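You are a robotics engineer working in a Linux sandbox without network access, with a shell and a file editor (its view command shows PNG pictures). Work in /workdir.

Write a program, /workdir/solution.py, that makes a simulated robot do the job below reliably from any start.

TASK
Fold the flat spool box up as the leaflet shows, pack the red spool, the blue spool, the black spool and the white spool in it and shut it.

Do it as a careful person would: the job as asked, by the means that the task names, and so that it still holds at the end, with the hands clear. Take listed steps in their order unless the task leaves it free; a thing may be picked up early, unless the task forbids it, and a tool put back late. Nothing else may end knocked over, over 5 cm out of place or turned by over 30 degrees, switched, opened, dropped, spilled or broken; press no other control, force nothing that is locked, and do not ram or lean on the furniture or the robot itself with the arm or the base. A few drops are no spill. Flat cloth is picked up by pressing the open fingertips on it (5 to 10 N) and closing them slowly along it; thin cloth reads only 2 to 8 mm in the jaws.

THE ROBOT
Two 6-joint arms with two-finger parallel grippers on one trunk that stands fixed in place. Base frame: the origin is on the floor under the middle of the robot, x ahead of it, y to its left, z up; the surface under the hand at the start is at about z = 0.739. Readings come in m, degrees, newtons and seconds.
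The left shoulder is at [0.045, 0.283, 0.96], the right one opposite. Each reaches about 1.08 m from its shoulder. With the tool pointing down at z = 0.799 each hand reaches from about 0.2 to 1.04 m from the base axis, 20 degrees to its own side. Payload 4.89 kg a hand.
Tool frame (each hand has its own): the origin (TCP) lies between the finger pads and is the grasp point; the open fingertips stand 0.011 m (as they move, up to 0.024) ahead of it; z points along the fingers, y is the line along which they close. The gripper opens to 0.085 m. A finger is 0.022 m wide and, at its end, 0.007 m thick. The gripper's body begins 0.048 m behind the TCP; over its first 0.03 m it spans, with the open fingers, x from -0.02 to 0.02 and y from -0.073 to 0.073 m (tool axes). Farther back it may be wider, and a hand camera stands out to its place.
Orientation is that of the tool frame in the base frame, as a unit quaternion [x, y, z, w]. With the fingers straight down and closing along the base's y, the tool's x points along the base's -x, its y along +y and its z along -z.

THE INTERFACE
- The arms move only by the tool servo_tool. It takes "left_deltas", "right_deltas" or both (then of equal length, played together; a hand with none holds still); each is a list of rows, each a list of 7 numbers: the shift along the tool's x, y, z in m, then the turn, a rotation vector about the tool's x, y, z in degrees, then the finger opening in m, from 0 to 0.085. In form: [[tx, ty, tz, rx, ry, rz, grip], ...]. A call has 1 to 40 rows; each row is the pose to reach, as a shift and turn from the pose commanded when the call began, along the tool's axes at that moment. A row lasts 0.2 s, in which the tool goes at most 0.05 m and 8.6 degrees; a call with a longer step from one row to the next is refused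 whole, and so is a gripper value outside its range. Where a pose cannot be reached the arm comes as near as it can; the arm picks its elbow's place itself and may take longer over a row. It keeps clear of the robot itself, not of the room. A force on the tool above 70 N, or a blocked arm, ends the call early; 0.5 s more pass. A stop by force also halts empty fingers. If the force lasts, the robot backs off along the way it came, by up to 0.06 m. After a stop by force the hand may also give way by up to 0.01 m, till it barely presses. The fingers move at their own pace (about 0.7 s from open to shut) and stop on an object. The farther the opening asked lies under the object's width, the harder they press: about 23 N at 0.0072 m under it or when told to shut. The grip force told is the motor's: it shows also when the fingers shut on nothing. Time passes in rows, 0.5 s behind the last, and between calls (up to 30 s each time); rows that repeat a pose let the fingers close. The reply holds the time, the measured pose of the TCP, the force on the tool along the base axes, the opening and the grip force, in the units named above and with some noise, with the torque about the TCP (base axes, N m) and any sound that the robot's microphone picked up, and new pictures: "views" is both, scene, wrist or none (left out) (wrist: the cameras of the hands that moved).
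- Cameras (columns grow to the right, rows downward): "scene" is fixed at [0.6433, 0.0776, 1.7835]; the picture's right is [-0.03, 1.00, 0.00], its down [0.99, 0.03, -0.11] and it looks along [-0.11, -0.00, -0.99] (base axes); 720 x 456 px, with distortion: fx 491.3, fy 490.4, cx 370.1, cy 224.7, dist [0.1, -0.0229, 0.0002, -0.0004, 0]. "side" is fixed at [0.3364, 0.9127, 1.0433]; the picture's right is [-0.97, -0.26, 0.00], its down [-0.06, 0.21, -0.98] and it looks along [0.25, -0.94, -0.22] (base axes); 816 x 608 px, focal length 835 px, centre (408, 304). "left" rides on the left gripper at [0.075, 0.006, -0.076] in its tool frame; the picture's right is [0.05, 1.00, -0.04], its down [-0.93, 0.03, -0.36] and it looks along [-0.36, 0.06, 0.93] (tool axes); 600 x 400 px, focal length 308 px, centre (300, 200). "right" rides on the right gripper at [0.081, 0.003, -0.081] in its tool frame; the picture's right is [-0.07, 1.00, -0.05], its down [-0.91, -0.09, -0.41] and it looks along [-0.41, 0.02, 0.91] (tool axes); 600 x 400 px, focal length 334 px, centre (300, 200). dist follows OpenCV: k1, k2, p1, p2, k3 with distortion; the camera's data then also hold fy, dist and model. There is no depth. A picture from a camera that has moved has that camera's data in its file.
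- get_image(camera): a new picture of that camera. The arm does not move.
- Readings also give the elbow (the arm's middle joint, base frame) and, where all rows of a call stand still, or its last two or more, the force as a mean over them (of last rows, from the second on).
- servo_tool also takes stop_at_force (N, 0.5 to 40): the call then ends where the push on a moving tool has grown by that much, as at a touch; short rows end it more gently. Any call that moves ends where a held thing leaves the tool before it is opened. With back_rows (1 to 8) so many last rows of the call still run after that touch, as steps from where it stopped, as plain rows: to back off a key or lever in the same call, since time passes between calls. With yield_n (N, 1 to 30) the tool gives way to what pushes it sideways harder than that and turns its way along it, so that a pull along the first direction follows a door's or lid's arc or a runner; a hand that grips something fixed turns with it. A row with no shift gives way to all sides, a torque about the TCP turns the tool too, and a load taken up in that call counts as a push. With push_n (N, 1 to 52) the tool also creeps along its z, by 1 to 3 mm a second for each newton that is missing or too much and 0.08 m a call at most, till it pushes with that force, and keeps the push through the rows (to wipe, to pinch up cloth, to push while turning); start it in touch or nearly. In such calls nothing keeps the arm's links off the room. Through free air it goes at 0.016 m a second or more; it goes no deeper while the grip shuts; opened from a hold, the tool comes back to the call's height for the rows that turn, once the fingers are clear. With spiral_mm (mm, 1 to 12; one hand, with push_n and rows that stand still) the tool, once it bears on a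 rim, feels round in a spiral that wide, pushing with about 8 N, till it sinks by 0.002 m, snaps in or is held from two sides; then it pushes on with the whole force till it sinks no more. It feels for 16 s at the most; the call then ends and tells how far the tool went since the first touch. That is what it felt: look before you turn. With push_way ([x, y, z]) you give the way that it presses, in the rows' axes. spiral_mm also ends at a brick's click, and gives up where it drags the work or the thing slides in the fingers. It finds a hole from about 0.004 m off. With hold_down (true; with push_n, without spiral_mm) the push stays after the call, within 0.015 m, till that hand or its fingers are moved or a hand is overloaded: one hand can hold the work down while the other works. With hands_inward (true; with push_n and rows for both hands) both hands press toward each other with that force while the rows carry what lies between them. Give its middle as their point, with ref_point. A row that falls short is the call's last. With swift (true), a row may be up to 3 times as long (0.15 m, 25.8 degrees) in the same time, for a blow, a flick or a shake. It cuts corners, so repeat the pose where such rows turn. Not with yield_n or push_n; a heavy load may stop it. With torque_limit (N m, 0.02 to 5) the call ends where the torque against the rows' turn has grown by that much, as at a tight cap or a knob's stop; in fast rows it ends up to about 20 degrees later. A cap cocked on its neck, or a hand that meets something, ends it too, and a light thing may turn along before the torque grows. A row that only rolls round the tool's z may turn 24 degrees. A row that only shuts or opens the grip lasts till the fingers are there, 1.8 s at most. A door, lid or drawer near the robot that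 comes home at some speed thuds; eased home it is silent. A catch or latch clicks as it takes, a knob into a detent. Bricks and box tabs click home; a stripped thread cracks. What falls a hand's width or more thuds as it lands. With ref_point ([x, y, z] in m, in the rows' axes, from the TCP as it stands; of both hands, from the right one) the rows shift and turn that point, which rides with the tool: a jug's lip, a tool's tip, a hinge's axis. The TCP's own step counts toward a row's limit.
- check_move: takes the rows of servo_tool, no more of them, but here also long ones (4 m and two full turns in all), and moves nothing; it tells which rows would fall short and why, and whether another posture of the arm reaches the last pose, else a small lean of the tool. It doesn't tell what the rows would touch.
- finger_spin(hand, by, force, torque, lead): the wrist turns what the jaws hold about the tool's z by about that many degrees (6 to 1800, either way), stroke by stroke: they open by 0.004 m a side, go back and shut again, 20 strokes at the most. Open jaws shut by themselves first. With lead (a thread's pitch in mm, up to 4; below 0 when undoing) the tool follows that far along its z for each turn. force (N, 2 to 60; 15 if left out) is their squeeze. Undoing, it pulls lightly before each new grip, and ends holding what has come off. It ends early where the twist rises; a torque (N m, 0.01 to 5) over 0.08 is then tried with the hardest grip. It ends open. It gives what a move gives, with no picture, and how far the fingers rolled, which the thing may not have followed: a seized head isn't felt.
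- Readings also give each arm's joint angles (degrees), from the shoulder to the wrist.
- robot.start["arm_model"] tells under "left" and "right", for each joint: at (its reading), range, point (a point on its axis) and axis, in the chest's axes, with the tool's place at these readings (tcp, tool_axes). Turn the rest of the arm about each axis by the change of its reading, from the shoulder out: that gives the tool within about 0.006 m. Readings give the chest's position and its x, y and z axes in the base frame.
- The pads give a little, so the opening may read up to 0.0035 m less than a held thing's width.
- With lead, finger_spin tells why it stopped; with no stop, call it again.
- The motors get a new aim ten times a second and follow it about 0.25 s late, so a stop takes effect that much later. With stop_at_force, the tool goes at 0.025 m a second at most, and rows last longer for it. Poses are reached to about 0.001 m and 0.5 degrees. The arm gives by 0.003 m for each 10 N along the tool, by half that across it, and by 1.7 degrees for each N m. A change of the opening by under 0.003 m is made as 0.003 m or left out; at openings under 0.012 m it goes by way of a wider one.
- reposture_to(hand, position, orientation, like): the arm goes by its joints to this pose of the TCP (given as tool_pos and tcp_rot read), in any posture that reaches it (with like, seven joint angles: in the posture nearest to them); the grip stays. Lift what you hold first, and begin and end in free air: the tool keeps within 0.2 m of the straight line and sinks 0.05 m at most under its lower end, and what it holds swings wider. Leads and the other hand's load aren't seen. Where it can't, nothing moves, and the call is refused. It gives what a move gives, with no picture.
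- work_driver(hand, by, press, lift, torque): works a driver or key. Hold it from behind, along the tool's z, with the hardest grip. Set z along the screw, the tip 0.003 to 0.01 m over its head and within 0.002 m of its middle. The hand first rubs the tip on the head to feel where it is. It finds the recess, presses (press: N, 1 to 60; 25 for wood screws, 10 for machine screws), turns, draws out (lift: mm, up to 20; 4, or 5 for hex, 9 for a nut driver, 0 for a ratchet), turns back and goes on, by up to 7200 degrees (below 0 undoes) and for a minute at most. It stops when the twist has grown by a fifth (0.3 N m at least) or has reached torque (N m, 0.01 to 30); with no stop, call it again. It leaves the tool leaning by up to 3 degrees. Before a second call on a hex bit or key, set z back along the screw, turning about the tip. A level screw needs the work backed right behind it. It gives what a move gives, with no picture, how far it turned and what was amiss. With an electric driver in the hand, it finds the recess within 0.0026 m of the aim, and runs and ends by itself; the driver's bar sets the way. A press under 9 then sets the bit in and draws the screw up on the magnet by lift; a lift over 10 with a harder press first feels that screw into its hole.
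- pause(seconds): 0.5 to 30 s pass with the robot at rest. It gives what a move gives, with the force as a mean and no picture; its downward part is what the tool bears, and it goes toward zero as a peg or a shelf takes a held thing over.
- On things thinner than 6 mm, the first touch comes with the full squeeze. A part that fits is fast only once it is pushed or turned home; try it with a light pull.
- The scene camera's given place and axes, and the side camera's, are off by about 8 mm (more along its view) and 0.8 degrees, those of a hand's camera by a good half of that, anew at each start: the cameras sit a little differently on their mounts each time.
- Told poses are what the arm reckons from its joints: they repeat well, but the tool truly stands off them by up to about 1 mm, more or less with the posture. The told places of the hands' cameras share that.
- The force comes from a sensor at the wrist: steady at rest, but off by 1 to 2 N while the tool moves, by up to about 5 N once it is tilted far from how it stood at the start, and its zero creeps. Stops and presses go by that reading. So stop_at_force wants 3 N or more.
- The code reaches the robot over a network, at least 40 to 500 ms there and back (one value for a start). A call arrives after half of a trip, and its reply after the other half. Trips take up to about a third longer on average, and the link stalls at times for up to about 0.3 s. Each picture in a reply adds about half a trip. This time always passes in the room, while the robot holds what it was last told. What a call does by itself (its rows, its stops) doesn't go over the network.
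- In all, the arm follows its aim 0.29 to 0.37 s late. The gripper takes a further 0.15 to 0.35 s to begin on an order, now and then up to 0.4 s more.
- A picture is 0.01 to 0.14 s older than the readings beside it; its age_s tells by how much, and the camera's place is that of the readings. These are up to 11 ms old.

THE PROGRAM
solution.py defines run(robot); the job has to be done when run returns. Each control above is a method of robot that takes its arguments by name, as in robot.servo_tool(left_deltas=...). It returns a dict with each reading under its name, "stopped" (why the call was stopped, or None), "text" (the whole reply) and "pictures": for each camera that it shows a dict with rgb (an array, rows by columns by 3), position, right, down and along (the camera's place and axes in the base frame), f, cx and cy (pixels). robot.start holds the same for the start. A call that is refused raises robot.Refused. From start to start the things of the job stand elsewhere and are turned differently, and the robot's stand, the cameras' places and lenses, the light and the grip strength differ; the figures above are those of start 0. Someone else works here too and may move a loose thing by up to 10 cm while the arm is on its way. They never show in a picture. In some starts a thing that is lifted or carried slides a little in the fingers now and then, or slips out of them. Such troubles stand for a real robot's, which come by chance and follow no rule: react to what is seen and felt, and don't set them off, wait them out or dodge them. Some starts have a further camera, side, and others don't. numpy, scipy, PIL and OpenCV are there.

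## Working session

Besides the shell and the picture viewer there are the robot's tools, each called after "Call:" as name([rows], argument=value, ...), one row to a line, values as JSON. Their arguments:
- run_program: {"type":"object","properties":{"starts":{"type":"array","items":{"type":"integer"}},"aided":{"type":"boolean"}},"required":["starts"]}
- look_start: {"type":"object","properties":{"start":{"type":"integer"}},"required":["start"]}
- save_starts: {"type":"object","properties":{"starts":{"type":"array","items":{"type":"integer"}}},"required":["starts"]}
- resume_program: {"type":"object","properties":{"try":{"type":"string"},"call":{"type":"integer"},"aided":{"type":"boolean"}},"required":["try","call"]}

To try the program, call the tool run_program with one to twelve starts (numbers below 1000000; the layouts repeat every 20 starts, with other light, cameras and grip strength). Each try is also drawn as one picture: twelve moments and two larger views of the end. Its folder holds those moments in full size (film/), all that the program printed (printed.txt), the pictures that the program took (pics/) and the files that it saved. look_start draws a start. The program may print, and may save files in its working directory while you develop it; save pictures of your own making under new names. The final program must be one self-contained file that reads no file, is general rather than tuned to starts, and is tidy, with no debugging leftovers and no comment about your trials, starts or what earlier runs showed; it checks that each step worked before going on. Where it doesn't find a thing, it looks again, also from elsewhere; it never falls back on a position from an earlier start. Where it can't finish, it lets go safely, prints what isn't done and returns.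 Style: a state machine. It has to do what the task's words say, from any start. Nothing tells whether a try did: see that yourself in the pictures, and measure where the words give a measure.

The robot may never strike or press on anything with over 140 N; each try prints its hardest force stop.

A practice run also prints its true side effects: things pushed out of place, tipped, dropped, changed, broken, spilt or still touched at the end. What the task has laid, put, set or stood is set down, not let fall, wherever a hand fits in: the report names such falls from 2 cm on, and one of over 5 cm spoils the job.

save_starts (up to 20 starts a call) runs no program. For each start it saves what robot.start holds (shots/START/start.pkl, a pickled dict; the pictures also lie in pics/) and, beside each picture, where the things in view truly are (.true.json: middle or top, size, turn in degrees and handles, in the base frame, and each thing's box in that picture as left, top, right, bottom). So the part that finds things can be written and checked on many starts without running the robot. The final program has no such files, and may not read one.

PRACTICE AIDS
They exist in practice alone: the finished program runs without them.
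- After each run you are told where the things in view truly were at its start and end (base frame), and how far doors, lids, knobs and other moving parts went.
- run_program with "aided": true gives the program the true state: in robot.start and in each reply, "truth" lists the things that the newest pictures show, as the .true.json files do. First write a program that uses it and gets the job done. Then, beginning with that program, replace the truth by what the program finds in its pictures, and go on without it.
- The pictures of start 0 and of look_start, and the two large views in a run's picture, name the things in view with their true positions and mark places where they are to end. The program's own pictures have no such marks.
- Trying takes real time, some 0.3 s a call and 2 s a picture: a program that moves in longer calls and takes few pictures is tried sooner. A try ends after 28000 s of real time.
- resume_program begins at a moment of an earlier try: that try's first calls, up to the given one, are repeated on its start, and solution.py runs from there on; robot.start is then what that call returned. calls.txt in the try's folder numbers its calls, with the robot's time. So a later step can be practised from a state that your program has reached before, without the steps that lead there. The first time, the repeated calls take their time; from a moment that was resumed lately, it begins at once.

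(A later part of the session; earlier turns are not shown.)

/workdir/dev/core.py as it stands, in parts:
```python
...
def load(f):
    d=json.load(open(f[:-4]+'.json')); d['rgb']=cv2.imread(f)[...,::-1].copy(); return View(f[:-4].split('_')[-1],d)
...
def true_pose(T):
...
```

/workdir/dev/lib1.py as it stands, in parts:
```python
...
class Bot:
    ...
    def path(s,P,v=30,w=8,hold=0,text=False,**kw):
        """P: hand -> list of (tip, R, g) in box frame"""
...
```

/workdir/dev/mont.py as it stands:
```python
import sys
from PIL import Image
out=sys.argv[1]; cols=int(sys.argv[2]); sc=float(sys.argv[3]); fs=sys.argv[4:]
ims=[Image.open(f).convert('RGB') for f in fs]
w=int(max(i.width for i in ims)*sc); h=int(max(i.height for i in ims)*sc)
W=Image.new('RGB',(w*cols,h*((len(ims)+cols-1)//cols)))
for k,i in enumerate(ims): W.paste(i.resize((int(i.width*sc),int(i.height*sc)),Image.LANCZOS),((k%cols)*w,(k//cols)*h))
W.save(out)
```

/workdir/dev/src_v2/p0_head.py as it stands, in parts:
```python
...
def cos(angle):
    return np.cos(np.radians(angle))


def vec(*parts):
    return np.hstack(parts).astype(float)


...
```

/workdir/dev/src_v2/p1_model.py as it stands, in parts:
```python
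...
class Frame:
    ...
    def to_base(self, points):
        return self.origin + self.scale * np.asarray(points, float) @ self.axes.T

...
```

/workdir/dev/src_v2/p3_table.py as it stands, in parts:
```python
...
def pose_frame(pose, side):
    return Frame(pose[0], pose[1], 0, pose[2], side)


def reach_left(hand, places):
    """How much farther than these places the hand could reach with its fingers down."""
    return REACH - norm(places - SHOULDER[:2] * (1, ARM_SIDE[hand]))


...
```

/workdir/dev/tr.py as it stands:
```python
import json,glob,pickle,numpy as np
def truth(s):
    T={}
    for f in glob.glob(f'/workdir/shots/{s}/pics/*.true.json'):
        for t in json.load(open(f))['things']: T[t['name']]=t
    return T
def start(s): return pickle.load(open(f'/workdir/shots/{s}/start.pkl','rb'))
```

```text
truly, at the start (base frame, m): flat spool box middle [0.665, -0.031, 0.733], turned 36.0 degrees; red spool middle [0.662, -0.301, 0.744], turned 128.0 degrees; flat spool box inside top [0.664, -0.029, 0.735], turned 36.0 degrees; blue spool middle [0.778, -0.37, 0.744], turned 89.0 degrees; black spool middle [0.573, 0.493, 0.744], turned 43.0 degrees; white spool middle [0.518, 0.33, 0.744], turned -134.0 degrees; flat spool box left front ear middle [0.646, -0.177, 0.733], turned to 0.0 degrees (shut 90.0, open 0.0); flat spool box right lid wing middle [0.617, 0.193, 0.733], turned to 0.0 degrees (shut 90.0, open 0.0); flat spool box left side middle [0.583, -0.09, 0.733], turned to 0.0 degrees (shut 90.0, open 0.0); flat spool box front wall middle [0.727, -0.117, 0.733], turned to -0.0 degrees (shut 90.0, open 0.0); flat spool box right back ear middle [0.685, 0.114, 0.733], turned to 0.0 degrees (shut 90.0, open 0.0); flat spool box wall top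 middle [0.74, -0.136, 0.733], turned to 0.0 degrees (shut 90.0, open 0.0); flat spool box inner wall middle [0.753, -0.154, 0.733], turned to 0.0 degrees (shut 90.0, open 0.0); flat spool box lid middle [0.544, 0.138, 0.733], turned to 0.0 degrees (shut 90.0, open 0.0); flat spool box lid flap middle [0.487, 0.216, 0.733], turned to 0.0 degrees (shut 90.0, open 0.0); flat spool box left back ear middle [0.521, -0.004, 0.733], turned to 0.0 degrees (shut 90.0, open 0.0)
truly, at the end (base frame, m): flat spool box inside top [0.629, -0.068, 0.735], turned -2.0 degrees
truly, parts that move: flat spool box left front ear turns from 90 (shut) to 0 (open) degrees: 0 at the start, -36.3 to 143.2 on the way, 89.5 at the end; flat spool box right lid wing turns from 90 (shut) to 0 (open) degrees: 0 at the start, 0 to 98.9 on the way, 86.9 at the end; flat spool box left side turns from 90 (shut) to 0 (open) degrees: 0 at the start, 0 to 148.3 on the way, 89 at the end; flat spool box front wall turns from 90 (shut) to 0 (open) degrees: -0 at the start, -0 to 91.1 on the way, 89.2 at the end; flat spool box right back ear turns from 90 (shut) to 0 (open) degrees: 0 at the start, -23.3 to 145.8 on the way, 90 at the end; flat spool box wall top turns from 90 (shut) to 0 (open) degrees: 0 at the start, 0 to 98.5 on the way, 83.7 at the end; flat spool box inner wall turns from 90 (shut) to 0 (open) degrees: 0 at the start, 0 to 108.2 on the way, 95.1 at the end; flat spool box lid turns from 90 (shut) to 0 (open) degrees: 0 at the start, 0 to 90.3 on the way, 90.3 at the end
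................................................................................................................................................................................................................................................................................................................................................................................................................................................................................................................................................................................................................................................................................................................................................................................................................................................................................................................................................................................................................................................................................................................................................................................................................................................................................................................................................................................................................................................................................................................................................................................................................................................................................................................................................................................................................................................................................................................................................................................................................................................................................................................................................................................................................................................................................................................................................................................................................................................................................................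...................................................................................................

start 31: the program ran to its end; ended at 878 s after 357 calls; force stops 0; side effects: none; picture: runs/042_start31/film.png
truly, at the start (base frame, m): flat spool box middle [0.61, 0.093, 0.745], turned 6.0 degrees; red spool middle [0.812, 0.125, 0.757], turned -21.0 degrees; flat spool box inside top [0.61, 0.094, 0.747], turned 6.0 degrees; blue spool middle [0.754, -0.163, 0.757], turned 177.0 degrees; black spool middle [0.829, 0.429, 0.757], turned 22.0 degrees; white spool middle [0.815, 0.254, 0.757], turned -63.0 degrees; flat spool box inner wall middle [0.627, -0.058, 0.745], turned to 0.0 degrees (shut 90.0, open 0.0); flat spool box wall top middle [0.625, -0.036, 0.745], turned to 0.0 degrees (shut 90.0, open 0.0); flat spool box front wall middle [0.622, -0.013, 0.745], turned to -0.0 degrees (shut 90.0, open 0.0); flat spool box lid flap middle [0.576, 0.395, 0.745], turned to 0.0 degrees (shut 90.0, open 0.0); flat spool box left lid wing middle [0.496, 0.291, 0.745], turned to 0.0 degrees (shut 90.0, open 0.0); flat spool box lid middle [0.587, 0.299, 0.745], turned to 0.0 degrees (shut 90.0, open 0.0); flat spool box left front ear middle [0.522, -0.025, 0.745], turned to 0.0 degrees (shut 90.0, open 0.0); flat spool box right front ear middle [0.723, -0.003, 0.745], turned to 0.0 degrees (shut 90.0, open 0.0); flat spool box right lid wing middle [0.678, 0.312, 0.745], turned to 0.0 degrees (shut 90.0, open 0.0); flat spool box back wall middle [0.598, 0.198, 0.745], turned to -0.0 degrees (shut 90.0, open 0.0)
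truly, at the end (base frame, m): flat spool box inside top [0.655, -0.068, 0.747], turned -1.0 degrees
truly, parts that move: flat spool box inner wall turns from 90 (shut) to 0 (open) degrees: 0 at the start, 0 to 109.2 on the way, 95 at the end; flat spool box wall top turns from 90 (shut) to 0 (open) degrees: 0 at the start, 0 to 98.5 on the way, 83.9 at the end; flat spool box front wall turns from 90 (shut) to 0 (open) degrees: -0 at the start, -0 to 91.1 on the way, 89.2 at the end; flat spool box lid flap turns from 90 (shut) to 0 (open) degrees: 0 at the start, 0 to 156.9 on the way, 93.6 at the end; flat spool box left lid wing turns from 90 (shut) to 0 (open) degrees: 0 at the start, 0 to 99.7 on the way, 87 at the end; flat spool box lid turns from 90 (shut) to 0 (open) degrees: 0 at the start, -0.1 to 90.3 on the way, 90.3 at the end; flat spool box left front ear turns from 90 (shut) to 0 (open) degrees: 0 at the start, -41.7 to 143.6 on the way, 89.5 at the end; flat spool box right front ear turns from 90 (shut) to 0 (open) degrees: 0 at the start, -22 to 141.7 on the way, 89.5 at the end
............................................................................................................................................................................................................................................................................................................................................................................................................................................................................................................................................................................................................................................................................................................................................................................................................................................................................................................................................................................................................................................................................................................................................................................................................................................................................................................................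.......................................................................................................................................................................................................................................................................................................................................................................................................................................................................................................................................................................................................................................................................................................................................................................................................................................................................................................................................................................................................................................................................................................................................................................................................................................................................

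start 13: the program ran to its end; ended at 977 s after 389 calls; force stops 0; side effects: none; picture: runs/042_start13/film.png
truly, at the start (base frame, m): flat spool box middle [0.67, -0.162, 0.745], turned -25.0 degrees; red spool middle [0.679, -0.461, 0.755], turned 28.0 degrees; flat spool box inside top [0.671, -0.161, 0.747], turned -25.0 degrees; blue spool middle [0.652, 0.231, 0.755], turned -129.0 degrees; black spool middle [0.774, -0.382, 0.755], turned 77.0 degrees; white spool middle [0.744, 0.435, 0.755], turned -34.0 degrees; flat spool box inner wall middle [0.606, -0.3, 0.745], turned to 0.0 degrees (shut 90.0, open 0.0); flat spool box wall top middle [0.615, -0.279, 0.745], turned to 0.0 degrees (shut 90.0, open 0.0); flat spool box front wall middle [0.625, -0.259, 0.745], turned to -0.0 degrees (shut 90.0, open 0.0); flat spool box right front ear middle [0.716, -0.303, 0.745], turned to 0.0 degrees (shut 90.0, open 0.0); flat spool box left front ear middle [0.533, -0.217, 0.745], turned to 0.0 degrees (shut 90.0, open 0.0); flat spool box right side middle [0.762, -0.205, 0.745], turned to 0.0 degrees (shut 90.0, open 0.0); flat spool box left lid wing middle [0.676, 0.067, 0.745], turned to 0.0 degrees (shut 90.0, open 0.0); flat spool box lid flap middle [0.799, 0.113, 0.745], turned to 0.0 degrees (shut 90.0, open 0.0); flat spool box left side middle [0.579, -0.12, 0.745], turned to 0.0 degrees (shut 90.0, open 0.0); flat spool box lid middle [0.758, 0.025, 0.745], turned to 0.0 degrees (shut 90.0, open 0.0)
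truly, at the end (base frame, m): flat spool box inside top [0.678, -0.068, 0.747], turned -1.0 degrees
truly, parts that move: flat spool box inner wall turns from 90 (shut) to 0 (open) degrees: 0 at the start, 0 to 109.1 on the way, 96.3 at the end; flat spool box wall top turns from 90 (shut) to 0 (open) degrees: 0 at the start, 0 to 98.5 on the way, 82.6 at the end; flat spool box front wall turns from 90 (shut) to 0 (open) degrees: -0 at the start, -0 to 91.2 on the way, 89.3 at the end; flat spool box right front ear turns from 90 (shut) to 0 (open) degrees: 0 at the start, -24.5 to 142.2 on the way, 89.5 at the end; flat spool box left front ear turns from 90 (shut) to 0 (open) degrees: 0 at the start, -28.7 to 142 on the way, 89.5 at the end; flat spool box right side turns from 90 (shut) to 0 (open) degrees: 0 at the start, 0 to 144.6 on the way, 89 at the end; flat spool box left lid wing turns from 90 (shut) to 0 (open) degrees: 0 at the start, 0 to 99.7 on the way, 86.9 at the end; flat spool box lid flap turns from 90 (shut) to 0 (open) degrees: 0 at the start, 0 to 151.9 on the way, 90.2 at the end
.....................................................................................................................................................................................................................................................................................................................................................................................................................................................................................................................................................................................................................................................................................................................................................................................................................................................................................................................................................................................................................................................................................................................................................................................................................................................................................................................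..............................................................................................................................................................................................................................................................................................................................................................................................................................................................................................................................................................................................................................................................................................................................................................................................................................................................................................................................................................................................................................................................................................................................................................................................................................................................................

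start 14: the program ran to its end; ended at 78 s after 54 calls; force stops 0; side effects: none; picture: runs/042_start14/film.png
truly, at the start (base frame, m): flat spool box middle [0.742, -0.183, 0.744], turned 5.0 degrees; red spool middle [0.571, -0.437, 0.754], turned 85.0 degrees; flat spool box inside top [0.742, -0.182, 0.746], turned 5.0 degrees; blue spool middle [0.711, 0.199, 0.754], turned -52.0 degrees; black spool middle [0.7, -0.451, 0.754], turned 74.0 degrees; white spool middle [0.613, 0.112, 0.754], turned -10.0 degrees; flat spool box left front ear middle [0.65, -0.299, 0.744], turned to 0.0 degrees (shut 90.0, open 0.0); flat spool box left lid wing middle [0.632, 0.018, 0.744], turned to 0.0 degrees (shut 90.0, open 0.0); flat spool box lid flap middle [0.716, 0.119, 0.744], turned to 0.0 degrees (shut 90.0, open 0.0); flat spool box lid middle [0.724, 0.023, 0.744], turned to 0.0 degrees (shut 90.0, open 0.0); flat spool box inner wall middle [0.755, -0.334, 0.744], turned to 0.0 degrees (shut 90.0, open 0.0); flat spool box left back ear middle [0.632, -0.087, 0.744], turned to 0.0 degrees (shut 90.0, open 0.0); flat spool box left side middle [0.641, -0.192, 0.744], turned to 0.0 degrees (shut 90.0, open 0.0); flat spool box wall top middle [0.753, -0.312, 0.744], turned to 0.0 degrees (shut 90.0, open 0.0); flat spool box front wall middle [0.751, -0.289, 0.744], turned to -0.0 degrees (shut 90.0, open 0.0); flat spool box back wall middle [0.733, -0.077, 0.744], turned to -0.0 degrees (shut 90.0, open 0.0)
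truly, at the end (base frame, m): flat spool box middle [0.742, -0.183, 0.744], turned 5.0 degrees; red spool middle [0.571, -0.437, 0.754], turned 85.0 degrees; flat spool box inside top [0.742, -0.182, 0.746], turned 5.0 degrees; blue spool middle [0.711, 0.199, 0.754], turned -52.0 degrees; black spool middle [0.7, -0.451, 0.754], turned 74.0 degrees; white spool middle [0.613, 0.112, 0.754], turned -10.0 degrees; flat spool box back wall middle [0.733, -0.077, 0.744], turned to -0.0 degrees (shut 90.0, open 0.0); flat spool box lid middle [0.724, 0.023, 0.744], turned to 0.0 degrees (shut 90.0, open 0.0); flat spool box left back ear middle [0.632, -0.087, 0.744], turned to 0.0 degrees (shut 90.0, open 0.0); flat spool box left lid wing middle [0.632, 0.018, 0.744], turned to 0.0 degrees (shut 90.0, open 0.0); flat spool box right lid wing middle [0.815, 0.034, 0.744], turned to 0.0 degrees (shut 90.0, open 0.0); flat spool box right back ear middle [0.833, -0.07, 0.744], turned to 0.0 degrees (shut 90.0, open 0.0); flat spool box lid flap middle [0.716, 0.119, 0.744], turned to 0.0 degrees (shut 90.0, open 0.0); flat spool box left side middle [0.641, -0.192, 0.744], turned to 0.0 degrees (shut 90.0, open 0.0); flat spool box right side middle [0.842, -0.175, 0.744], turned to 0.0 degrees (shut 90.0, open 0.0); flat spool box front wall middle [0.751, -0.289, 0.744], turned to -0.0 degrees (shut 90.0, open 0.0)
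truly, parts that move: flat spool box left front ear turns from 90 (shut) to 0 (open) degrees: 0 at the start, 0 to 0 on the way, 0 at the end; flat spool box left lid wing turns from 90 (shut) to 0 (open) degrees: 0 at the start, 0 to 0 on the way, 0 at the end; flat spool box lid flap turns from 90 (shut) to 0 (open) degrees: 0 at the start, 0 to 0 on the way, 0 at the end; flat spool box lid turns from 90 (shut) to 0 (open) degrees: 0 at the start, 0 to 0 on the way, 0 at the end; flat spool box inner wall turns from 90 (shut) to 0 (open) degrees: 0 at the start, 0 to 0 on the way, 0 at the end; flat spool box left back ear turns from 90 (shut) to 0 (open) degrees: 0 at the start, 0 to 0 on the way, 0 at the end; flat spool box left side turns from 90 (shut) to 0 (open) degrees: 0 at the start, 0 to 0 on the way, 0 at the end; flat spool box wall top turns from 90 (shut) to 0 (open) degrees: 0 at the start, 0 to 0 on the way, 0 at the end
...................................................................................................................................................................................................................................................................................................................................................................................................................................................................................................................................................................................................................................................................................................................................................................................................................................................................................................................................................................................................................................................................................................................................................................................................................................................................................................................................................................................................................................................................................................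................................................................................................................................................................................................................................................................................................................................................................................................................................................................................................................................................................................................................................................................................................................................................................................................................................................................................................................................................................................................................................................................................................

start 15: the program ran to its end; ended at 85 s after 54 calls; force stops 0; side effects: none; picture: runs/042_start15/film.png
truly, at the start (base frame, m): flat spool box middle [0.71, -0.219, 0.735], turned 6.0 degrees; red spool middle [0.691, 0.228, 0.747], turned -103.0 degrees; flat spool box inside top [0.71, -0.217, 0.737], turned 6.0 degrees; blue spool middle [0.526, -0.356, 0.747], turned 78.0 degrees; black spool middle [0.788, 0.211, 0.747], turned -39.0 degrees; white spool middle [0.727, -0.429, 0.747], turned -117.0 degrees; flat spool box inner wall middle [0.725, -0.369, 0.735], turned to 0.0 degrees (shut 90.0, open 0.0); flat spool box wall top middle [0.723, -0.347, 0.735], turned to 0.0 degrees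 (shut 90.0, open 0.0); flat spool box front wall middle [0.721, -0.324, 0.735], turned to -0.0 degrees (shut 90.0, open 0.0); flat spool box left front ear middle [0.62, -0.336, 0.735], turned to 0.0 degrees (shut 90.0, open 0.0); flat spool box right front ear middle [0.821, -0.315, 0.735], turned to 0.0 degrees (shut 90.0, open 0.0); flat spool box left lid wing middle [0.597, -0.019, 0.735], turned to 0.0 degrees (shut 90.0, open 0.0); flat spool box lid flap middle [0.679, 0.084, 0.735], turned to 0.0 degrees (shut 90.0, open 0.0); flat spool box left side middle [0.609, -0.229, 0.735], turned to 0.0 degrees (shut 90.0, open 0.0); flat spool box lid middle [0.689, -0.012, 0.735], turned to 0.0 degrees (shut 90.0, open 0.0); flat spool box right side middle [0.811, -0.208, 0.735], turned to 0.0 degrees (shut 90.0, open 0.0)
truly, at the end (base frame, m): flat spool box middle [0.71, -0.219, 0.735], turned 6.0 degrees; red spool middle [0.691, 0.228, 0.747], turned -103.0 degrees; flat spool box inside top [0.71, -0.217, 0.737], turned 6.0 degrees; blue spool middle [0.526, -0.356, 0.747], turned 78.0 degrees; black spool middle [0.788, 0.211, 0.747], turned -39.0 degrees; white spool middle [0.727, -0.429, 0.747], turned -117.0 degrees; flat spool box back wall middle [0.699, -0.113, 0.735], turned to -0.0 degrees (shut 90.0, open 0.0); flat spool box lid middle [0.689, -0.012, 0.735], turned to 0.0 degrees (shut 90.0, open 0.0); flat spool box left back ear middle [0.599, -0.124, 0.735], turned to 0.0 degrees (shut 90.0, open 0.0); flat spool box left lid wing middle [0.597, -0.019, 0.735], turned to 0.0 degrees (shut 90.0, open 0.0); flat spool box right back ear middle [0.799, -0.103, 0.735], turned to 0.0 degrees (shut 90.0, open 0.0); flat spool box right lid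 wing middle [0.78, 0.0, 0.735], turned to 0.0 degrees (shut 90.0, open 0.0); flat spool box lid flap middle [0.679, 0.084, 0.735], turned to 0.0 degrees (shut 90.0, open 0.0); flat spool box left side middle [0.609, -0.229, 0.735], turned to 0.0 degrees (shut 90.0, open 0.0); flat spool box right side middle [0.811, -0.208, 0.735], turned to 0.0 degrees (shut 90.0, open 0.0); flat spool box front wall middle [0.721, -0.324, 0.735], turned to -0.0 degrees (shut 90.0, open 0.0)
truly, parts that move: flat spool box inner wall turns from 90 (shut) to 0 (open) degrees: 0 at the start, 0 to 0 on the way, 0 at the end; flat spool box wall top turns from 90 (shut) to 0 (open) degrees: 0 at the start, 0 to 0 on the way, 0 at the end; flat spool box front wall turns from 90 (shut) to 0 (open) degrees: -0 at the start, -0 to -0 on the way, -0 at the end; flat spool box left front ear turns from 90 (shut) to 0 (open) degrees: 0 at the start, 0 to 0 on the way, 0 at the end; flat spool box right front ear turns from 90 (shut) to 0 (open) degrees: 0 at the start, 0 to 0 on the way, 0 at the end; flat spool box left lid wing turns from 90 (shut) to 0 (open) degrees: 0 at the start, 0 to 0 on the way, 0 at the end; flat spool box lid flap turns from 90 (shut) to 0 (open) degrees: 0 at the start, 0 to 0 on the way, 0 at the end; flat spool box left side turns from 90 (shut) to 0 (open) degrees: 0 at the start, 0 to 0 on the way, 0 at the end
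................................................................................................................................................................................................................................................................................................................................................................................................................................................................................................................................................................................................................................................................................................................................................................................................................................................................................................................................................................................................................................................................................................................................................................................................................................................................................................................................................................................................................................................................................................................................................................................................................................................................................................................................................................................................................................................................................................................................................................................................................................................................................................................................................................................................................................................................................................................................................................................................................................................................................................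...................................................................................................

start 18: the program ran to its end; ended at 216 s after 103 calls; force stops 0; side effects: none; picture: runs/042_start18/film.png
truly, at the start (base frame, m): flat spool box middle [0.753, -0.084, 0.75], turned 9.0 degrees; red spool middle [0.71, 0.438, 0.76], turned -96.0 degrees; flat spool box inside top [0.753, -0.082, 0.751], turned 9.0 degrees; blue spool middle [0.819, -0.326, 0.76], turned -122.0 degrees; black spool middle [0.815, 0.335, 0.76], turned 180.0 degrees; white spool middle [0.693, -0.355, 0.76], turned 53.0 degrees; flat spool box lid flap middle [0.708, 0.217, 0.75], turned to 0.0 degrees (shut 90.0, open 0.0); flat spool box left lid wing middle [0.631, 0.11, 0.75], turned to 0.0 degrees (shut 90.0, open 0.0); flat spool box lid middle [0.722, 0.121, 0.75], turned to 0.0 degrees (shut 90.0, open 0.0); flat spool box right lid wing middle [0.813, 0.138, 0.75], turned to 0.0 degrees (shut 90.0, open 0.0); flat spool box left back ear middle [0.638, 0.006, 0.75], turned to 0.0 degrees (shut 90.0, open 0.0); flat spool box back wall middle [0.737, 0.021, 0.75], turned to -0.0 degrees (shut 90.0, open 0.0); flat spool box left front ear middle [0.669, -0.205, 0.75], turned to 0.0 degrees (shut 90.0, open 0.0); flat spool box right back ear middle [0.837, 0.036, 0.75], turned to 0.0 degrees (shut 90.0, open 0.0); flat spool box left side middle [0.653, -0.099, 0.75], turned to 0.0 degrees (shut 90.0, open 0.0); flat spool box inner wall middle [0.775, -0.234, 0.75], turned to 0.0 degrees (shut 90.0, open 0.0)
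truly, at the end (base frame, m): flat spool box middle [0.753, -0.084, 0.75], turned 9.0 degrees; red spool middle [0.784, -0.408, 0.76], turned -96.0 degrees; flat spool box inside top [0.753, -0.082, 0.751], turned 9.0 degrees; blue spool middle [0.819, -0.326, 0.76], turned -122.0 degrees; black spool middle [0.909, -0.277, 0.76], turned 175.0 degrees; white spool middle [0.694, -0.381, 0.76], turned 53.0 degrees; flat spool box right side middle [0.853, -0.069, 0.75], turned to 0.0 degrees (shut 90.0, open 0.0); flat spool box right back ear middle [0.837, 0.036, 0.75], turned to 0.0 degrees (shut 90.0, open 0.0); flat spool box back wall middle [0.737, 0.021, 0.75], turned to -0.0 degrees (shut 90.0, open 0.0); flat spool box right front ear middle [0.869, -0.175, 0.75], turned to 0.0 degrees (shut 90.0, open 0.0); flat spool box right lid wing middle [0.813, 0.138, 0.75], turned to 0.0 degrees (shut 90.0, open 0.0); flat spool box front wall middle [0.769, -0.189, 0.75], turned to -0.0 degrees (shut 90.0, open 0.0); flat spool box wall top middle [0.772, -0.211, 0.75], turned to 0.0 degrees (shut 90.0, open 0.0); flat spool box lid middle [0.722, 0.121, 0.75], turned to 0.0 degrees (shut 90.0, open 0.0); leaflet middle [1.087, 0.063, 0.881], turned -90.0 degrees; flat spool box left side middle [0.653, -0.099, 0.75], turned to 0.0 degrees (shut 90.0, open 0.0)
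truly, parts that move: flat spool box lid flap turns from 90 (shut) to 0 (open) degrees: 0 at the start, 0 to 0 on the way, 0 at the end; flat spool box left lid wing turns from 90 (shut) to 0 (open) degrees: 0 at the start, 0 to 0 on the way, 0 at the end; flat spool box lid turns from 90 (shut) to 0 (open) degrees: 0 at the start, 0 to 0 on the way, 0 at the end; flat spool box right lid wing turns from 90 (shut) to 0 (open) degrees: 0 at the start, 0 to 0 on the way, 0 at the end; flat spool box left back ear turns from 90 (shut) to 0 (open) degrees: 0 at the start, 0 to 0 on the way, 0 at the end; flat spool box back wall turns from 90 (shut) to 0 (open) degrees: -0 at the start, -0 to -0 on the way, -0 at the end; flat spool box left front ear turns from 90 (shut) to 0 (open) degrees: 0 at the start, 0 to 0 on the way, 0 at the end; flat spool box right back ear turns from 90 (shut) to 0 (open) degrees: 0 at the start, 0 to 0 on the way, 0 at the end
.....................................................................................................................................................................................................................................................................................................................................................................................................................................................................................................................................................................................................................................................................................................................................................................................................................................................................................................................................................................................................................................................................................................................................................................................................................................................................................................................................................................................................................................................................................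..............................................................................................................................................................................................................................................................................................................................................................................................................................................................................................................................................................................................................................................................................................................................................................................................................................................................................................................................................................................................................................................................................................................
```

```bash
cd /workdir && python3 dev/sum.py | cut -c1-420
```

```text
### 042_start13 maxerr [0.9 0.6 0.2] cov 0.72 at 678.6 -69.8 359.  side+=87 side-=88 frontE+=85 frontE-=85 front=44/46 backE+=85 backE-=85/87 back=38/36 wing+=58 wing-=56 flap=90 lid=77/90 386:back=101/91 386:lid=77/90 386:backE+=84/91
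    While trying to lay the flat box square to the robot: the flat box is not between the hands | While trying to fold the back ears in: the left hand fell short of its aim | The box is folded, packed and shut. | end 387 976.0 last ['== shut call 365 t 911']
      196 496 pinch stopped in row 5 (right hand): the held thing left the tool; 
### 042_start14 maxerr  cov  at  
    While trying to find the box and the spools: the left hand fell short of its aim | While trying to find the box and the spools: the left hand fell short of its aim | TROUBLE 52 the left hand fell short of its aim | end 52 77.7 last ['== survey call 37 t 58']
      16 24 survey ['left hand out of reach, approached as far as the arm can: row 4 (row 4: joint 3 at its end (1 is at the shoulder); short by 0.008 m and 7.0 degrees)']
      18 26 let_go ['left hand out of reach, approached as far as the arm can: row 1 (row 1: joint 3 at its end (1 is at the shoulder); short by 0.016 m and 0.0 degrees)']
      34 51 survey ['left hand out of reach, approached as far as the arm can: row 4 (row 4: joint 3 at its end (1 is at the shoulder); short by 0.003 m and 4.0 degrees)']
      36 54 let_go ['left hand out of reach, approached as far as the arm can: row 1 (row 1: joint 3 at its end (1 is at the shoulder); short by 0.016 m and 0.0 degrees)']
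      52 78 survey ['left hand out of reach, approached as far as the arm can: row 4 (row 4: joint 3 at its end (1 is at the shoulder); short by 0.003 m and 4.0 degrees)']
### 042_start15 maxerr  cov  at  
    While trying to find the box and the spools: the left hand fell short of its aim | While trying to find the box and the spools: the left hand fell short of its aim | TROUBLE 52 the left hand fell short of its aim | end 52 84.0 last ['== survey call 37 t 63']
      16 25 survey ['left hand out of reach, approached as far as the arm can: row 4 (row 4: joint 3 at its end (1 is at the shoulder); short by 0.009 m and 7.0 degrees)']
      18 28 let_go ['left hand out of reach, approached as far as the arm can: row 1 (row 1: joint 3 at its end (1 is at the shoulder); short by 0.013 m and 0.0 degrees)']
      34 56 survey ['left hand out of reach, approached as far as the arm can: row 4 (row 4: joint 3 at its end (1 is at the shoulder); short by 0.009 m and 7.0 degrees)']
      36 58 let_go ['left hand out of reach, approached as far as the arm can: row 1 (row 1: joint 3 at its end (1 is at the shoulder); short by 0.016 m and 0.0 degrees)']
      52 84 survey ['left hand out of reach, approached as far as the arm can: row 4 (row 4: joint 3 at its end (1 is at the shoulder); short by 0.004 m and 4.0 degrees)']
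### 042_start18 maxerr [0.8 0.  0.1] cov  at 752. -83.7 8.5 
    While trying to lay the flat box square to the robot: the left hand fell short of its aim | While trying to lay the flat box square to the robot: the left hand fell short of its aim | TROUBLE 101 the left hand fell short of its aim | end 101 216.1 last ['== place call 100 t 209']
      77 169 place ['left hand out of reach, approached as far as the arm can: row 20 (row 20: joint 3 at its end (1 is at the shoulder); short by 0.008 m and 0.0 degrees)']
      79 172 let_go ['left hand out of reach, approached as far as the arm can: row 3 (row 3: joint 3 at its end (1 is at the shoulder); short by 0.013 m and 0.0 degrees)']
      89 193 place ['left hand out of reach, approached as far as the arm can: row 20 (row 20: joint 3 at its end (1 is at the shoulder); short by 0.006 m and 0.0 degrees)']
      91 196 let_go ['left hand out of reach, approached as far as the arm can: row 3 (row 3: joint 3 at its end (1 is at the shoulder); short by 0.013 m and 0.0 degrees)']
      101 216 place ['left hand out of reach, approached as far as the arm can: row 20 (row 20: joint 3 at its end (1 is at the shoulder); short by 0.006 m and 0.0 degrees)']
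### 042_start22 maxerr [1.9 1.5 0.2] cov 0.60 at 625. 68.1 181.2 side+=87 side-=90 frontE+=85 frontE-=85 front=46 backE+=85 backE-=85/87 back=38/34 wing+=59 wing-=56 flap=91 lid=90 112:backE-=-16/-24 144:backE-=-17/-24 336:back=98/91
    The box is folded, packed and shut. | end 337 821.4 last ['== shut call 315 t 759']
### 042_start25 maxerr [1.7 1.2 0.4] cov 0.72 at 628.8 -68.9 -1.1 side+=86 side-=90 frontE+=85 frontE-=85 front=40/45 backE+=85 backE-=85 back=37 wing+=58 wing-=56 flap=91 lid=90 138:backE-=-15/-22 349:back=98/91 349:backE+=84/91
    The box is folded, packed and shut. | end 350 814.0 last ['== shut call 328 t 754']
      186 427 pinch ['heard: click, click']
### 042_start28 maxerr [1.8 1.3 0.2] cov 0.70 at 629.6 -70.3 -1.6 side+=87 side-=89 frontE+=85/83 frontE-=85 front=42/45 backE+=85 backE-=85 back=37/34 wing+=60 wing-=56 flap=93 lid=90 329:back=98/91
    While trying to fold the back ears in: the left hand fell short of its aim | The box is folded, packed and shut. | end 330 803.1 last ['== shut call 308 t 740']
      139 350 pinch stopped in row 5 (right hand): the held thing left the tool; 
      140 353 pinch stopped in row 5 (right hand): the held thing left the tool; 
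      243 604 crimp_flap stopped in row 3 (left hand): the held thing left the tool;  
### 042_start31 maxerr [1.3 1.1 0.3] cov 0.73 at 655.7 -69.9 -1.1 side+=87/85 side-=89 frontE+=85 frontE-=85 front=42/46 backE+=85 backE-=85 back=37/35 wing+=58 wing-=56 flap=95 lid=90 354:back=98/91
    The box is folded, packed and shut. | end 355 877.7 last ['== shut call 333 t 815']
      176 442 pinch stopped in row 5 (right hand): the held thing left the tool; 
      180 450 pinch stopped in row 4 (right hand): the held thing left the tool; 
      184 458 pinch stopped in row 3 (right hand): the held thing left the tool; 
```

```bash
cd /workdir && cp -r src dev/src_v3; sed -n '/^SHOULDER\|^ARM_SIDE/,$p' src/p3_table.py; grep -n "place " runs/042_start13/log.txt | head -12 | cut -d: -f2- | cut -c1-170; grep -B5 -m1 let_go runs/042_start28/log.txt | cut -c1-170;  grep "fold_ear" runs/042_start13/log.txt | tail -10 | cut -c1-170; sed -n 75,78p runs/042_start18/log.txt | cut -c1-100
```

```text
ARM_SIDE = {"left": 1, "right": -1}
SHOULDER, REACH = vec(60, 420, 960), 892.0
BEST_PLACE = vec(620, -70)
BALANCE_POINT = vec(0, 55, 0)
FARTHEST_WORK = vec(125, 45, 0)
CARRY_GRIP_Y = 25.0
GRASP_PLAY = 9.0


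def rectangle(x0, x1, y0, y1):
    """Points all round a rectangle of the box frame."""
    corners = [(x0, y0, 0), (x1, y0, 0), (x1, y1, 0), (x0, y1, 0)]
    return np.vstack([np.linspace(corners[i - 1], corners[i], 10) for i in range(4)])


CARRIED_SHAPES = [rectangle(-80, 80, -173, 320), rectangle(-120, 120, -130, 270), rectangle(-150, 150, -45, 95)]
WORK_SHAPES = [rectangle(-185, 185, -60, 20), rectangle(-150, 150, -150, 300), rectangle(-40, 40, -250, 440)]
RESTING_SHAPES = [rectangle(-145, 145, -50, 80), rectangle(-85, 85, -200, 350)]


def pose_frame(pose, side):
    return Frame(pose[0], pose[1], 0, pose[2], side)


def reach_left(hand, places):
    """How much farther than these places the hand could reach with its fingers down."""
    return REACH - norm(places - SHOULDER[:2] * (1, ARM_SIDE[hand]))


def to_box(belief):
    return room(cover_box(cells(box_corners(belief))))


class TableMap:
    """Where the table is, and where something tall stands on it."""

    def __init__(self, views, belief):
        def seen_bare(some):
            plane = at_height(GRID, belief["z"])
            seen = np.max([sample(view.is_table, view.pixels(belief, plane)) for view in some], axis=0) > 0.5
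            return ndimage.binary_opening(seen, iterations=2)

        blank = to_box(belief) < 12
        top = seen_bare([view for view in views if view.camera in HANDS])
        parts, _ = ndimage.label(top | blank)
        self.to_edge = room(~cover([cells(GRID[top & (parts == parts[blank][0])])]))
        bare = ndimage.binary_closing(seen_bare(views) | blank, iterations=3)
        hidden = ~bare & (self.to_edge > 20)
        tall = hidden & (room(room(~hidden) > 45) < 75)
        self.to_tall = room(tall) - room(~tall) if tall.any() else np.full(tall.shape, 1000.0)

    @staticmethod
    def lack(distances, places, wanted):
        """By how much the places fall short of the wanted distance."""
        return np.maximum(wanted - sample(distances, cells(places)), 0)

    def drawback(self, pose, side):
        """How poor a place this is for folding."""
        frame = pose_frame(pose, side)
        return (20 * self.lack(self.to_tall, frame.to_base(np.vstack(WORK_SHAPES)), 5).max()
                + 3 * self.lack(self.to_edge, frame.to_base(np.vstack(RESTING_SHAPES) * (0.5, 1, 1)), 75).max()
                + 4 * max(0, -reach_left("left" if side > 0 else "right", frame.to_base(FARTHEST_WORK)[:2]))
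                + norm((pose[:2] - BEST_PLACE * (1, side)) * (0.5, 1)) + 6 * abs(wrap(pose[2], 180)))

    def blank_route(self, belief):
        """Poses that lead the blank to the best place for folding; only its own if that will do."""
        side, start = belief["side"], vec(belief["x"], belief["y"], belief["yaw"])
        square = start[2] - wrap(start[2], 180)
        goal = min((vec(x, side * y, square) for x in range(520, 770, 10) for y in range(-130, 0, 20)),
                   key=lambda pose: self.drawback(pose, side))
        if self.drawback(start, side) < self.drawback(goal, side) + 45:
            return start[None]

        def cost(route):
            frames = [pose_frame(pose, side) for pose in route]
            shape = np.array([frame.to_base(np.vstack(CARRIED_SHAPES)) for frame in frames])
            balance = np.array([frame.to_base(BALANCE_POINT) for frame in frames])
            return (10 * self.lack(self.to_tall, shape, 20).max(1).sum() + self.lack(self.to_edge, balance, 50).sum()
                    + norm(np.diff(route, axis=0)).sum())

        vias = [start + part * (goal - start) + (dx, dy, 0)
                for part in (0.5, 0.2) for dx in (0, -30, -60, -100) for dy in (0, -70, 70)]
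        return min((np.vstack([np.linspace(start, via, 8), np.linspace(via, goal, 8)[1:]]) for via in vias), key=cost)

    @staticmethod
    def spool_room(route, side):
        """By how much a spool is out of the blank's and the hands' way, and ahead of the lid."""
        work = pose_frame(route[-1], side)
        shapes = [work.to_base(shape) for shape in WORK_SHAPES]
        shapes += [pose_frame(pose, side).to_base(shape) for pose in route for shape in CARRIED_SHAPES]
        return np.minimum(room(cover(map(cells, shapes))) - SPOOL_RADII[-1], -work.from_base(at_height(GRID, 0))[..., 1])

    def spool_spot(self, spool_room, start, hands, spools):
        """The best place in reach of all `hands` to which to take the spool at `start`, or None."""
        to_spools = np.min([norm(GRID - spool.place) for spool in spools], axis=0)
        in_reach = np.min([reach_left(hand, GRID) for hand in hands], axis=0)
        cost = norm(GRID - start)
        for distance, least, ample in ((spool_room, 12, 30), (self.to_edge, 45, 75), (self.to_tall, 70, 110),
                                       (to_spools, 75, 90), (in_reach, 10, 30)):
            cost += np.where(distance < least, np.inf, 10 * np.maximum(ample - distance, 0))
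        return GRID[np.unravel_index(cost.argmin(), cost.shape)] if np.isfinite(cost.min()) else None

    def way(self, hand, start, goal, spools=()):
        """Places along a short way that keeps over the table and off tall things and `spools`."""
        vias = GRID[50::8, ::8]
        vias = np.vstack([(start + goal) / 2, vias[reach_left(hand, vias) > 0]])
        ways = np.concatenate([np.linspace(start, vias, 20), np.linspace(vias, goal, 20)[1:]]).swapaxes(0, 1)
        burden = 1 + self.lack(self.to_tall, ways, 100) ** 2 / 100 + self.lack(self.to_edge, ways, 50) / 10
        for spool in spools:
            burden += np.maximum(85 - norm(ways - spool.place), 0) / 5
        return ways[(norm(np.diff(ways, axis=1)) * (burden[:, 1:] + burden[:, :-1])).sum(1).argmin()]

    def grasp_axes(self, spool, obstacles):
        """Tool axes with which the open hand has the most room round a spool.  Obstacles are discs."""
        def cost(angle):
            x, y = turn(EZ, angle)[:2, :2].T
            fingers = spool.place + np.outer((-1, 1), (spool.radius + GRASP_PLAY + 6) * y)
            crowding = sum((np.maximum(radius + 30 - norm(fingers - place), 0) ** 2).sum() / 15
                           for place, radius, *_ in obstacles)
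            bulk = spool.place + np.array([75 * y, -75 * y, -100 * x, 55 * x])
            return crowding + self.lack(self.to_tall, bulk, 25).sum() + abs(angle) / 30

        return aim(-EZ, turn(EZ, min(range(-90, 91, 15), key=cost)) @ -EX)

57 131 place ser r[136.4 25. 29. ] F[0.2 0.5 0.2] g85.2  
58 133 place ser r[136.3 24.9 3. ] F[0.5 1.1 1.4] g85.2 stopped in row 2 (right hand): the force on the tool changed 
59 138 place ser l[-136.3 25. 30.7] F[-0. -0.1 0. ] g85.2  
60 141 place ser l[-136.4 24.7 -0.1] F[-0.1 -0.4 0.2] g85.2 stopped in row 2 (left hand): the force on the tool changed  
61 143 place ser l[-122.7 25.5 0. ] F[-0.2 -0.7 -0.5] g85.2 r[122.6 24.4 3.4] F[0.4 0.4 0.2] g85.2  
112 248 place ser r[136.5 25.5 29.6] F[-0.6 0.4 0.5] g85.2  
113 250 place ser r[136.6 25.1 -0.1] F[-0.6 0. 0.8] g85.2 stopped in row 2 (right hand): the force on the tool changed 
114 256 place ser l[-135.7 24.5 30.7] F[-0.2 -0.2 -0.4] g85.2  
115 258 place ser l[-135.7 24.7 -0.1] F[-0.1 0.5 1.3] g85.2  
116 261 place ser l[-131.6 24.8 -0.3] F[-8.6 -0.3 4.3] g85.2 r[131. 24.8 0.6] F[ 5.9 1. -0.1] g85.2  
117 270 place ser l[-271.5 -7.6 2.4] F[-3. -2.4 -0.9] g85.2 r[-122.5 208.2 6. ] F[2.9 2.8 0.2] g85.2  
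118 274 place ser l[-301.7 -0.4 0. ] F[ 0.2 -0.4 0. ] g85.2 r[-254.3 257.4 1.6] F[0.1 1.3 0.3] g85.2  
157 384 press_rim ser r[ 0.4 -81.5 42.3] F[-5.4 -0.8 18. ] g0.0 H[ 0 1 34]  
158 385 press_rim ser r[ -0.3 -81.5 54.9] F[0.8 0.5 0. ] g0.0 H[ 0 1 36]  
159 388 look ser r[ 10.6 -80.5 163.1] F[ 0.4 -0.1 0.4] g85.1 H[ 0 1 36]  
160 388 look get  
161 394 go_home ser l[447.7 502.2 290.9] F[0.1 0.1 0.2] g85.1  
162 396 let_go ser r[ 637.7 -150.9 167.7] F[0.8 0.1 0.1] g85.1 H[0 0 0]  
170 437 fold_ear pau l[-0.2 55.4 3.2] F[-0.5 0.2 34.2] g0.0 r[-54.5 -69.2 13.5] F[ 0.3 -0.1 0.4] g0.0  
171 439 fold_ear ser r[ -59.7 -104.2 13.9] F[0.2 0.9 0.3] g0.0 H[ 0 0 34]  
237 582 fold_ear ser l[111.8 89.2 13. ] F[-0.1 -0.4 -1.4] g0.0 H[-10 -1 35]  
238 586 fold_ear ser l[54.9 69.2 13.1] F[-0.7 0.1 -1.1] g0.0 H[-9 0 34]  
239 595 fold_ear pau l[55.1 69.4 13.1] F[-0.1 0.5 -1. ] g0.0 r[ 0.7 -5.6 3.2] F[-8.4 -0.8 34.6] g0.0  
240 597 fold_ear ser l[ 60.2 104.3 13.3] F[-0.6 -0.3 -0.6] g0.0 H[-8 0 34]  
244 604 fold_ear ser l[-111. 89.8 12.4] F[ 0.1 -0.7 -1.1] g0.0 H[-7 0 34]  
245 608 fold_ear ser l[-54.9 68.3 12.8] F[ 0.4 0.2 -0.9] g0.0 H[-6 0 33]  
246 617 fold_ear pau l[-54.7 68.3 12.9] F[ 0.6 -0.6 -1. ] g0.0 r[ 1.2 -5.8 3.2] F[-6.1 0.1 33.9] g0.0  
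247 619 fold_ear ser l[-60.8 103.4 13. ] F[ 0. -0.2 -0.7] g0.0 H[-5 0 33]  
75 161 release ser r[ 782. -407.4 82.1] F[ 0.1 0.6 -0.4] g63.8  
76 164 go_home ser r[ 449.8 -498.9 299.9] F[0.9 0.6 0. ] g84.7  
77 169 place ser l[118.7 37.8 65.3] F[ 0.9 0.2 -1. ] g84.7  ['left hand out of reach, approached as 
78 171 let_go ser l[863.8 -28.6 71.1] F[ 0.5 0.3 -0.6] g84.7  
```

```bash
cd /workdir && python3 dev/mont.py dev/m0.png 2 0.7 $(for s in 13 14 15 18; do ls runs/042_start$s/pics/*scene.png | sed -n 2p; done)
```

```text
(no output)
```

View /workdir/dev/m0.png

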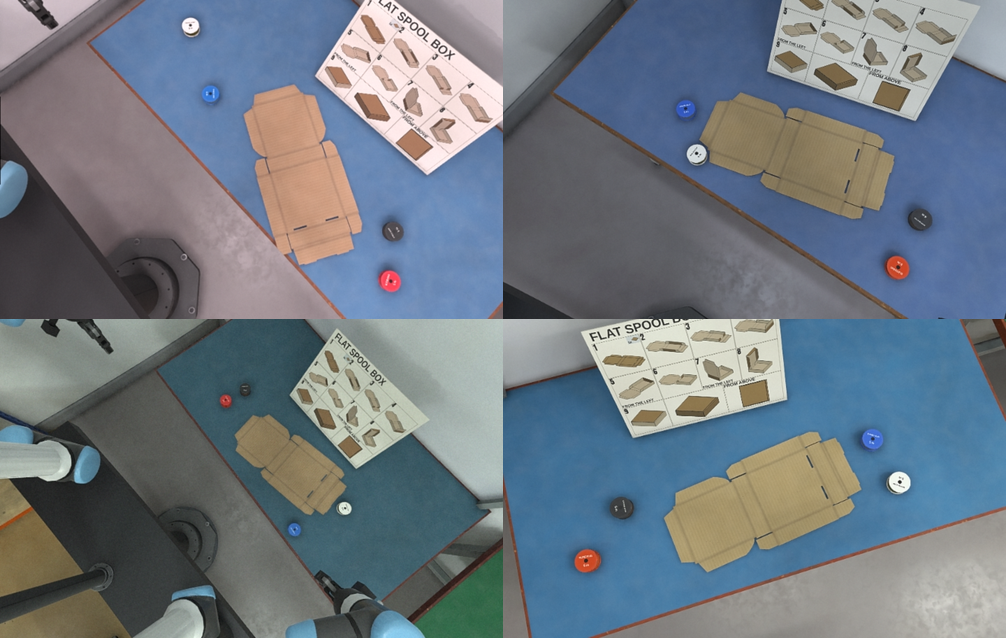

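```bash
cd /workdir && head -12 runs/042_start13/printed.txt | cut -c1-200; sed -n 62,112p runs/042_start13/log.txt | grep -E "grasp|set_down" | cut -c1-90; cat runs/0*/log.txt | grep -o "\['.*" | sed -E 's/[0-9.]+/N/g; s/left|right/H/g' | cut -c1-130| sort | uniq -c | sort -rn | head -20; grep -h go_home runs/042*/log.txt | grep -oE "[0-9.]+\] F" | tr -d '] F' | awk '{print int($1+.5)}' | sort -n | uniq -c | tr '\n' ';'; grep -n -A14 "def place" dev/src_v1/p6_job.py | grep -n "aim"; python3 - <<'E'
import sys; sys.path.insert(0,'/workdir/dev')
exec(open('/workdir/dev/core.py').read())
for s in range(20):
    T={t['name']:t for f in glob.glob(f'/workdir/shots/{s}/pics/*.true.json') for t in (lambda j:j if isinstance(j,list) else j.get('things',j.get('truth')))(json.load(open(f)))}
    x,y,a=true_pose(T); side=1 if cos(a)>=0 else -1; F=pose_frame((x,y,a),side)
    g=[F.to_base(vec(k*136,25,0))[:2] for k in(1,-1)]
    print(s,int(x),int(y),int(a),'Lfar',int(min(reach_left('left',g[0]),reach_left('right',g[1]))),'Rfar',int(min(reach_left('right',g[0]),reach_left('left',g[1]))),'Xy %.2f'%F.axes[1,0],end=' | ')
E
```

```text
== survey call 0 t 0
26 survey z743.8 s1.0020 sup[1152, 3776] err[ 0.4 -0. 0. ] at[ 670. -162.2 334.9]
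{'red': (677, -457, 1.15), 'blu': (651, 232, 1.04), 'bla': (770, -379, 1.06), 'whi': (743, 435, 1.21)} [670. -70. 360.]
== clear call 26 t 46
== place call 55 t 122
While trying to lay the flat box square to the robot: the flat box is not between the hands
== clear call 74 t 166
== place call 110 t 240
123 look sup[0, 776, 460, 'c0.80'] err[ 0.5 -0.5 0.1] at[670.3 -70. 360.1]
== sides call 123 t 286
124 look sup[461, 'c0.80'] err[ 0.5 -0.6 0.1] at[670.3 -70. 360.1]
129 look sup[419, 'c0.78'] err[0.5 0.1 0.1] at[670.6 -70.7 359.9]
77 174 grasp_spool ser r[ 665. -493.6 50. ] F[0. 0.3 0.5] g69.2  
78 176 grasp_spool ser r[ 665.3 -493.5 3.8] F[0.2 0.3 0.4] g69.2  
79 178 grasp_spool ser r[ 665.4 -493.6 5.5] F[0.3 0.6 0.6] g49.2  
81 182 set_down ser r[ 676.4 -544.4 5.1] F[0.9 0.4 1.4] g49.2 stopped in row 1 (right hand
86 190 grasp_spool ser r[ 769. -442. 50.3] F[0.4 0.5 0.3] g69.2  
87 192 grasp_spool ser r[ 768.9 -441.6 3.9] F[0.3 0.3 0.7] g69.2  
88 194 grasp_spool ser r[ 768.7 -441.7 5.5] F[ 0.1 0.9 -0.3] g49.2  
90 198 set_down ser r[ 784.1 -491.8 5.5] F[0.6 0.4 1.4] g49.2 stopped in row 1 (right hand
95 206 grasp_spool ser r[ 852.3 -280.3 49.6] F[0.2 0.4 0.3] g69.2  
96 209 grasp_spool ser r[ 853.1 -279.6 4.6] F[0.4 0.3 0.7] g69.2  
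97 211 grasp_spool ser r[ 852.8 -279.5 6. ] F[0.3 0.1 0.2] g49.2  
99 215 set_down ser r[ 889.9 -471.4 6.6] F[0.8 0.2 0.6] g49.2 stopped in row 1 (right hand
104 224 grasp_spool ser r[ 882.8 -196.4 50.1] F[0.3 0.8 0.5] g66.4  
105 226 grasp_spool ser r[ 882.8 -195.9 4.3] F[0.1 0.2 1. ] g66.4  
106 228 grasp_spool ser r[ 882.5 -196.2 5.9] F[-0.1 0.3 -0.2] g49.2  
108 236 set_down ser r[ 858. -555.5 5.9] F[0.5 0.6 1.2] g49.2 stopped in row 2 (right hand
     33 ['H hand out of reach, approached as far as the arm can: row N (row N: joint N at its end (N is at the shoulder); short by N m and
     22 ['heard: click, click']
      1 291;      1 293;      1 294;      5 298;     14 299;     51 300;     16 301;      7 302;      1 303;11:305-        leans = {s: aim(vec(-0.1 * s, 0, -1), camera) for s in hands}
0 632 8 -13 Lfar 67 Rfar 65 Xy -0.23 | 1 711 -35 21 Lfar 33 Rfar -3 Xy 0.37 | 2 637 28 168 Lfar 58 Rfar 82 Xy -0.20 | 3 529 4 14 Lfar 197 Rfar 125 Xy 0.25 | 4 732 6 148 Lfar -33 Rfar 47 Xy -0.52 | 5 620 51 52 Lfar 220 Rfar 29 Xy 0.79 | 6 647 12 10 Lfar 90 Rfar 28 Xy 0.18 | 7 676 -178 111 Lfar -84 Rfar 166 Xy -0.93 | 8 664 -30 35 Lfar 108 Rfar 37 Xy 0.58 | 9 564 -78 9 Lfar 112 Rfar 148 Xy 0.16 | 10 605 -75 4 Lfar 71 Rfar 114 Xy 0.08 | 11 610 92 6 Lfar 151 Rfar 13 Xy 0.11 | 12 634 107 -8 Lfar 115 Rfar 2 Xy -0.15 | 13 670 -162 -24 Lfar -74 Rfar 115 Xy -0.42 | 14 741 -183 4 Lfar -100 Rfar 32 Xy 0.08 | 15 709 -218 5 Lfar -94 Rfar 73 Xy 0.10 | 16 649 -91 31 Lfar 84 Rfar 82 Xy 0.53 | 17 589 13 -30 Lfar 91 Rfar 128 Xy -0.51 | 18 752 -83 8 Lfar -50 Rfar -15 Xy 0.15 | 19 521 -144 4 Lfar 95 Rfar 220 Xy 0.08 | 
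```

```bash
cd /workdir && python3 - <<'E'
import pickle
D=pickle.load(open('/workdir/runs/042_start13/dev.pkl','rb'))
for n,s in list(D['states'].items())[1:5]:
    b=s['belief']; print(n,s['state'],[round(b[k],1) for k in('x','y','yaw','z')],{k:tuple(map(int,v[0])) for k,v in s['spools'].items()})
E
sed -n 27,56p runs/042_start13/log.txt | grep -E "carry|set_down" | cut -c1-100; grep -h " place " runs/03[46]*/log.txt runs/042*/log.txt | grep stopped | sed -E 's/.*ser .\[ ?([-0-9.]+) ([-0-9.]+) ([-0-9.]+) ?\].*/\3/' | tr '\n' ' '
```

```text
26 clear [np.float64(670.0), np.float64(-162.2), np.float64(334.9), np.float64(743.8)] {'red': (677, -457), 'blue': (651, 232), 'black': (770, -379), 'white': (743, 435)}
55 place [np.float64(670.0), np.float64(-162.2), np.float64(334.9), np.float64(743.8)] {'red': (677, -457), 'blue': (886, -196), 'black': (770, -379), 'white': (850, -280)}
74 clear [np.float64(597.2), np.float64(-343.7), np.float64(280.9), np.float64(743.8)] {'red': (666, -492), 'blue': (882, -195), 'black': (771, -441), 'white': (852, -279)}
110 place [np.float64(597.2), np.float64(-343.7), np.float64(280.9), np.float64(743.8)] {'red': (676, -544), 'blue': (858, -555), 'black': (784, -492), 'white': (889, -472)}
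32 66 carry_through ser r[ 886.8 -196. 21.5] F[-1.2 3.6 3.2] g49.2  
33 67 set_down ser r[ 886.9 -196.3 21.5] F[-0.7 2.3 0.6] g49.2 stopped in row 1 (right hand): the fo
42 89 carry_through ser l[604.7 247.2 20. ] F[ 0.2 -0.2 -1.4] g49.2  
43 90 set_down ser l[604.3 247.3 3.9] F[-1.9 -0.2 0.5] g49.2  
52 117 carry_through ser r[ 850.7 -280.3 17.7] F[ 0.3 0.8 -1. ] g49.2  
53 119 set_down ser r[ 850.5 -279.9 8.5] F[0.4 0.4 0.6] g49.2 stopped in row 1 (right hand): the for
0.5 -0.1 -0.1 0.1 -0.3 -0.1 0.5 0.3 -0.3 -0.3 -0.5 0.8 0.2 0.3 0.2 0.3 0.4 -0.4 0.1 -0.1 0.5 -0.2 -0.3 0. 0.6 0.8 -0.1 0.5 -0.1 1. 0.4 0.5 -0.1 -0.7 0. 0.7 0.2 3. -0.1 -0.1 0.4 1. 0.1 0.4 0.3 0.1 0.1 
```

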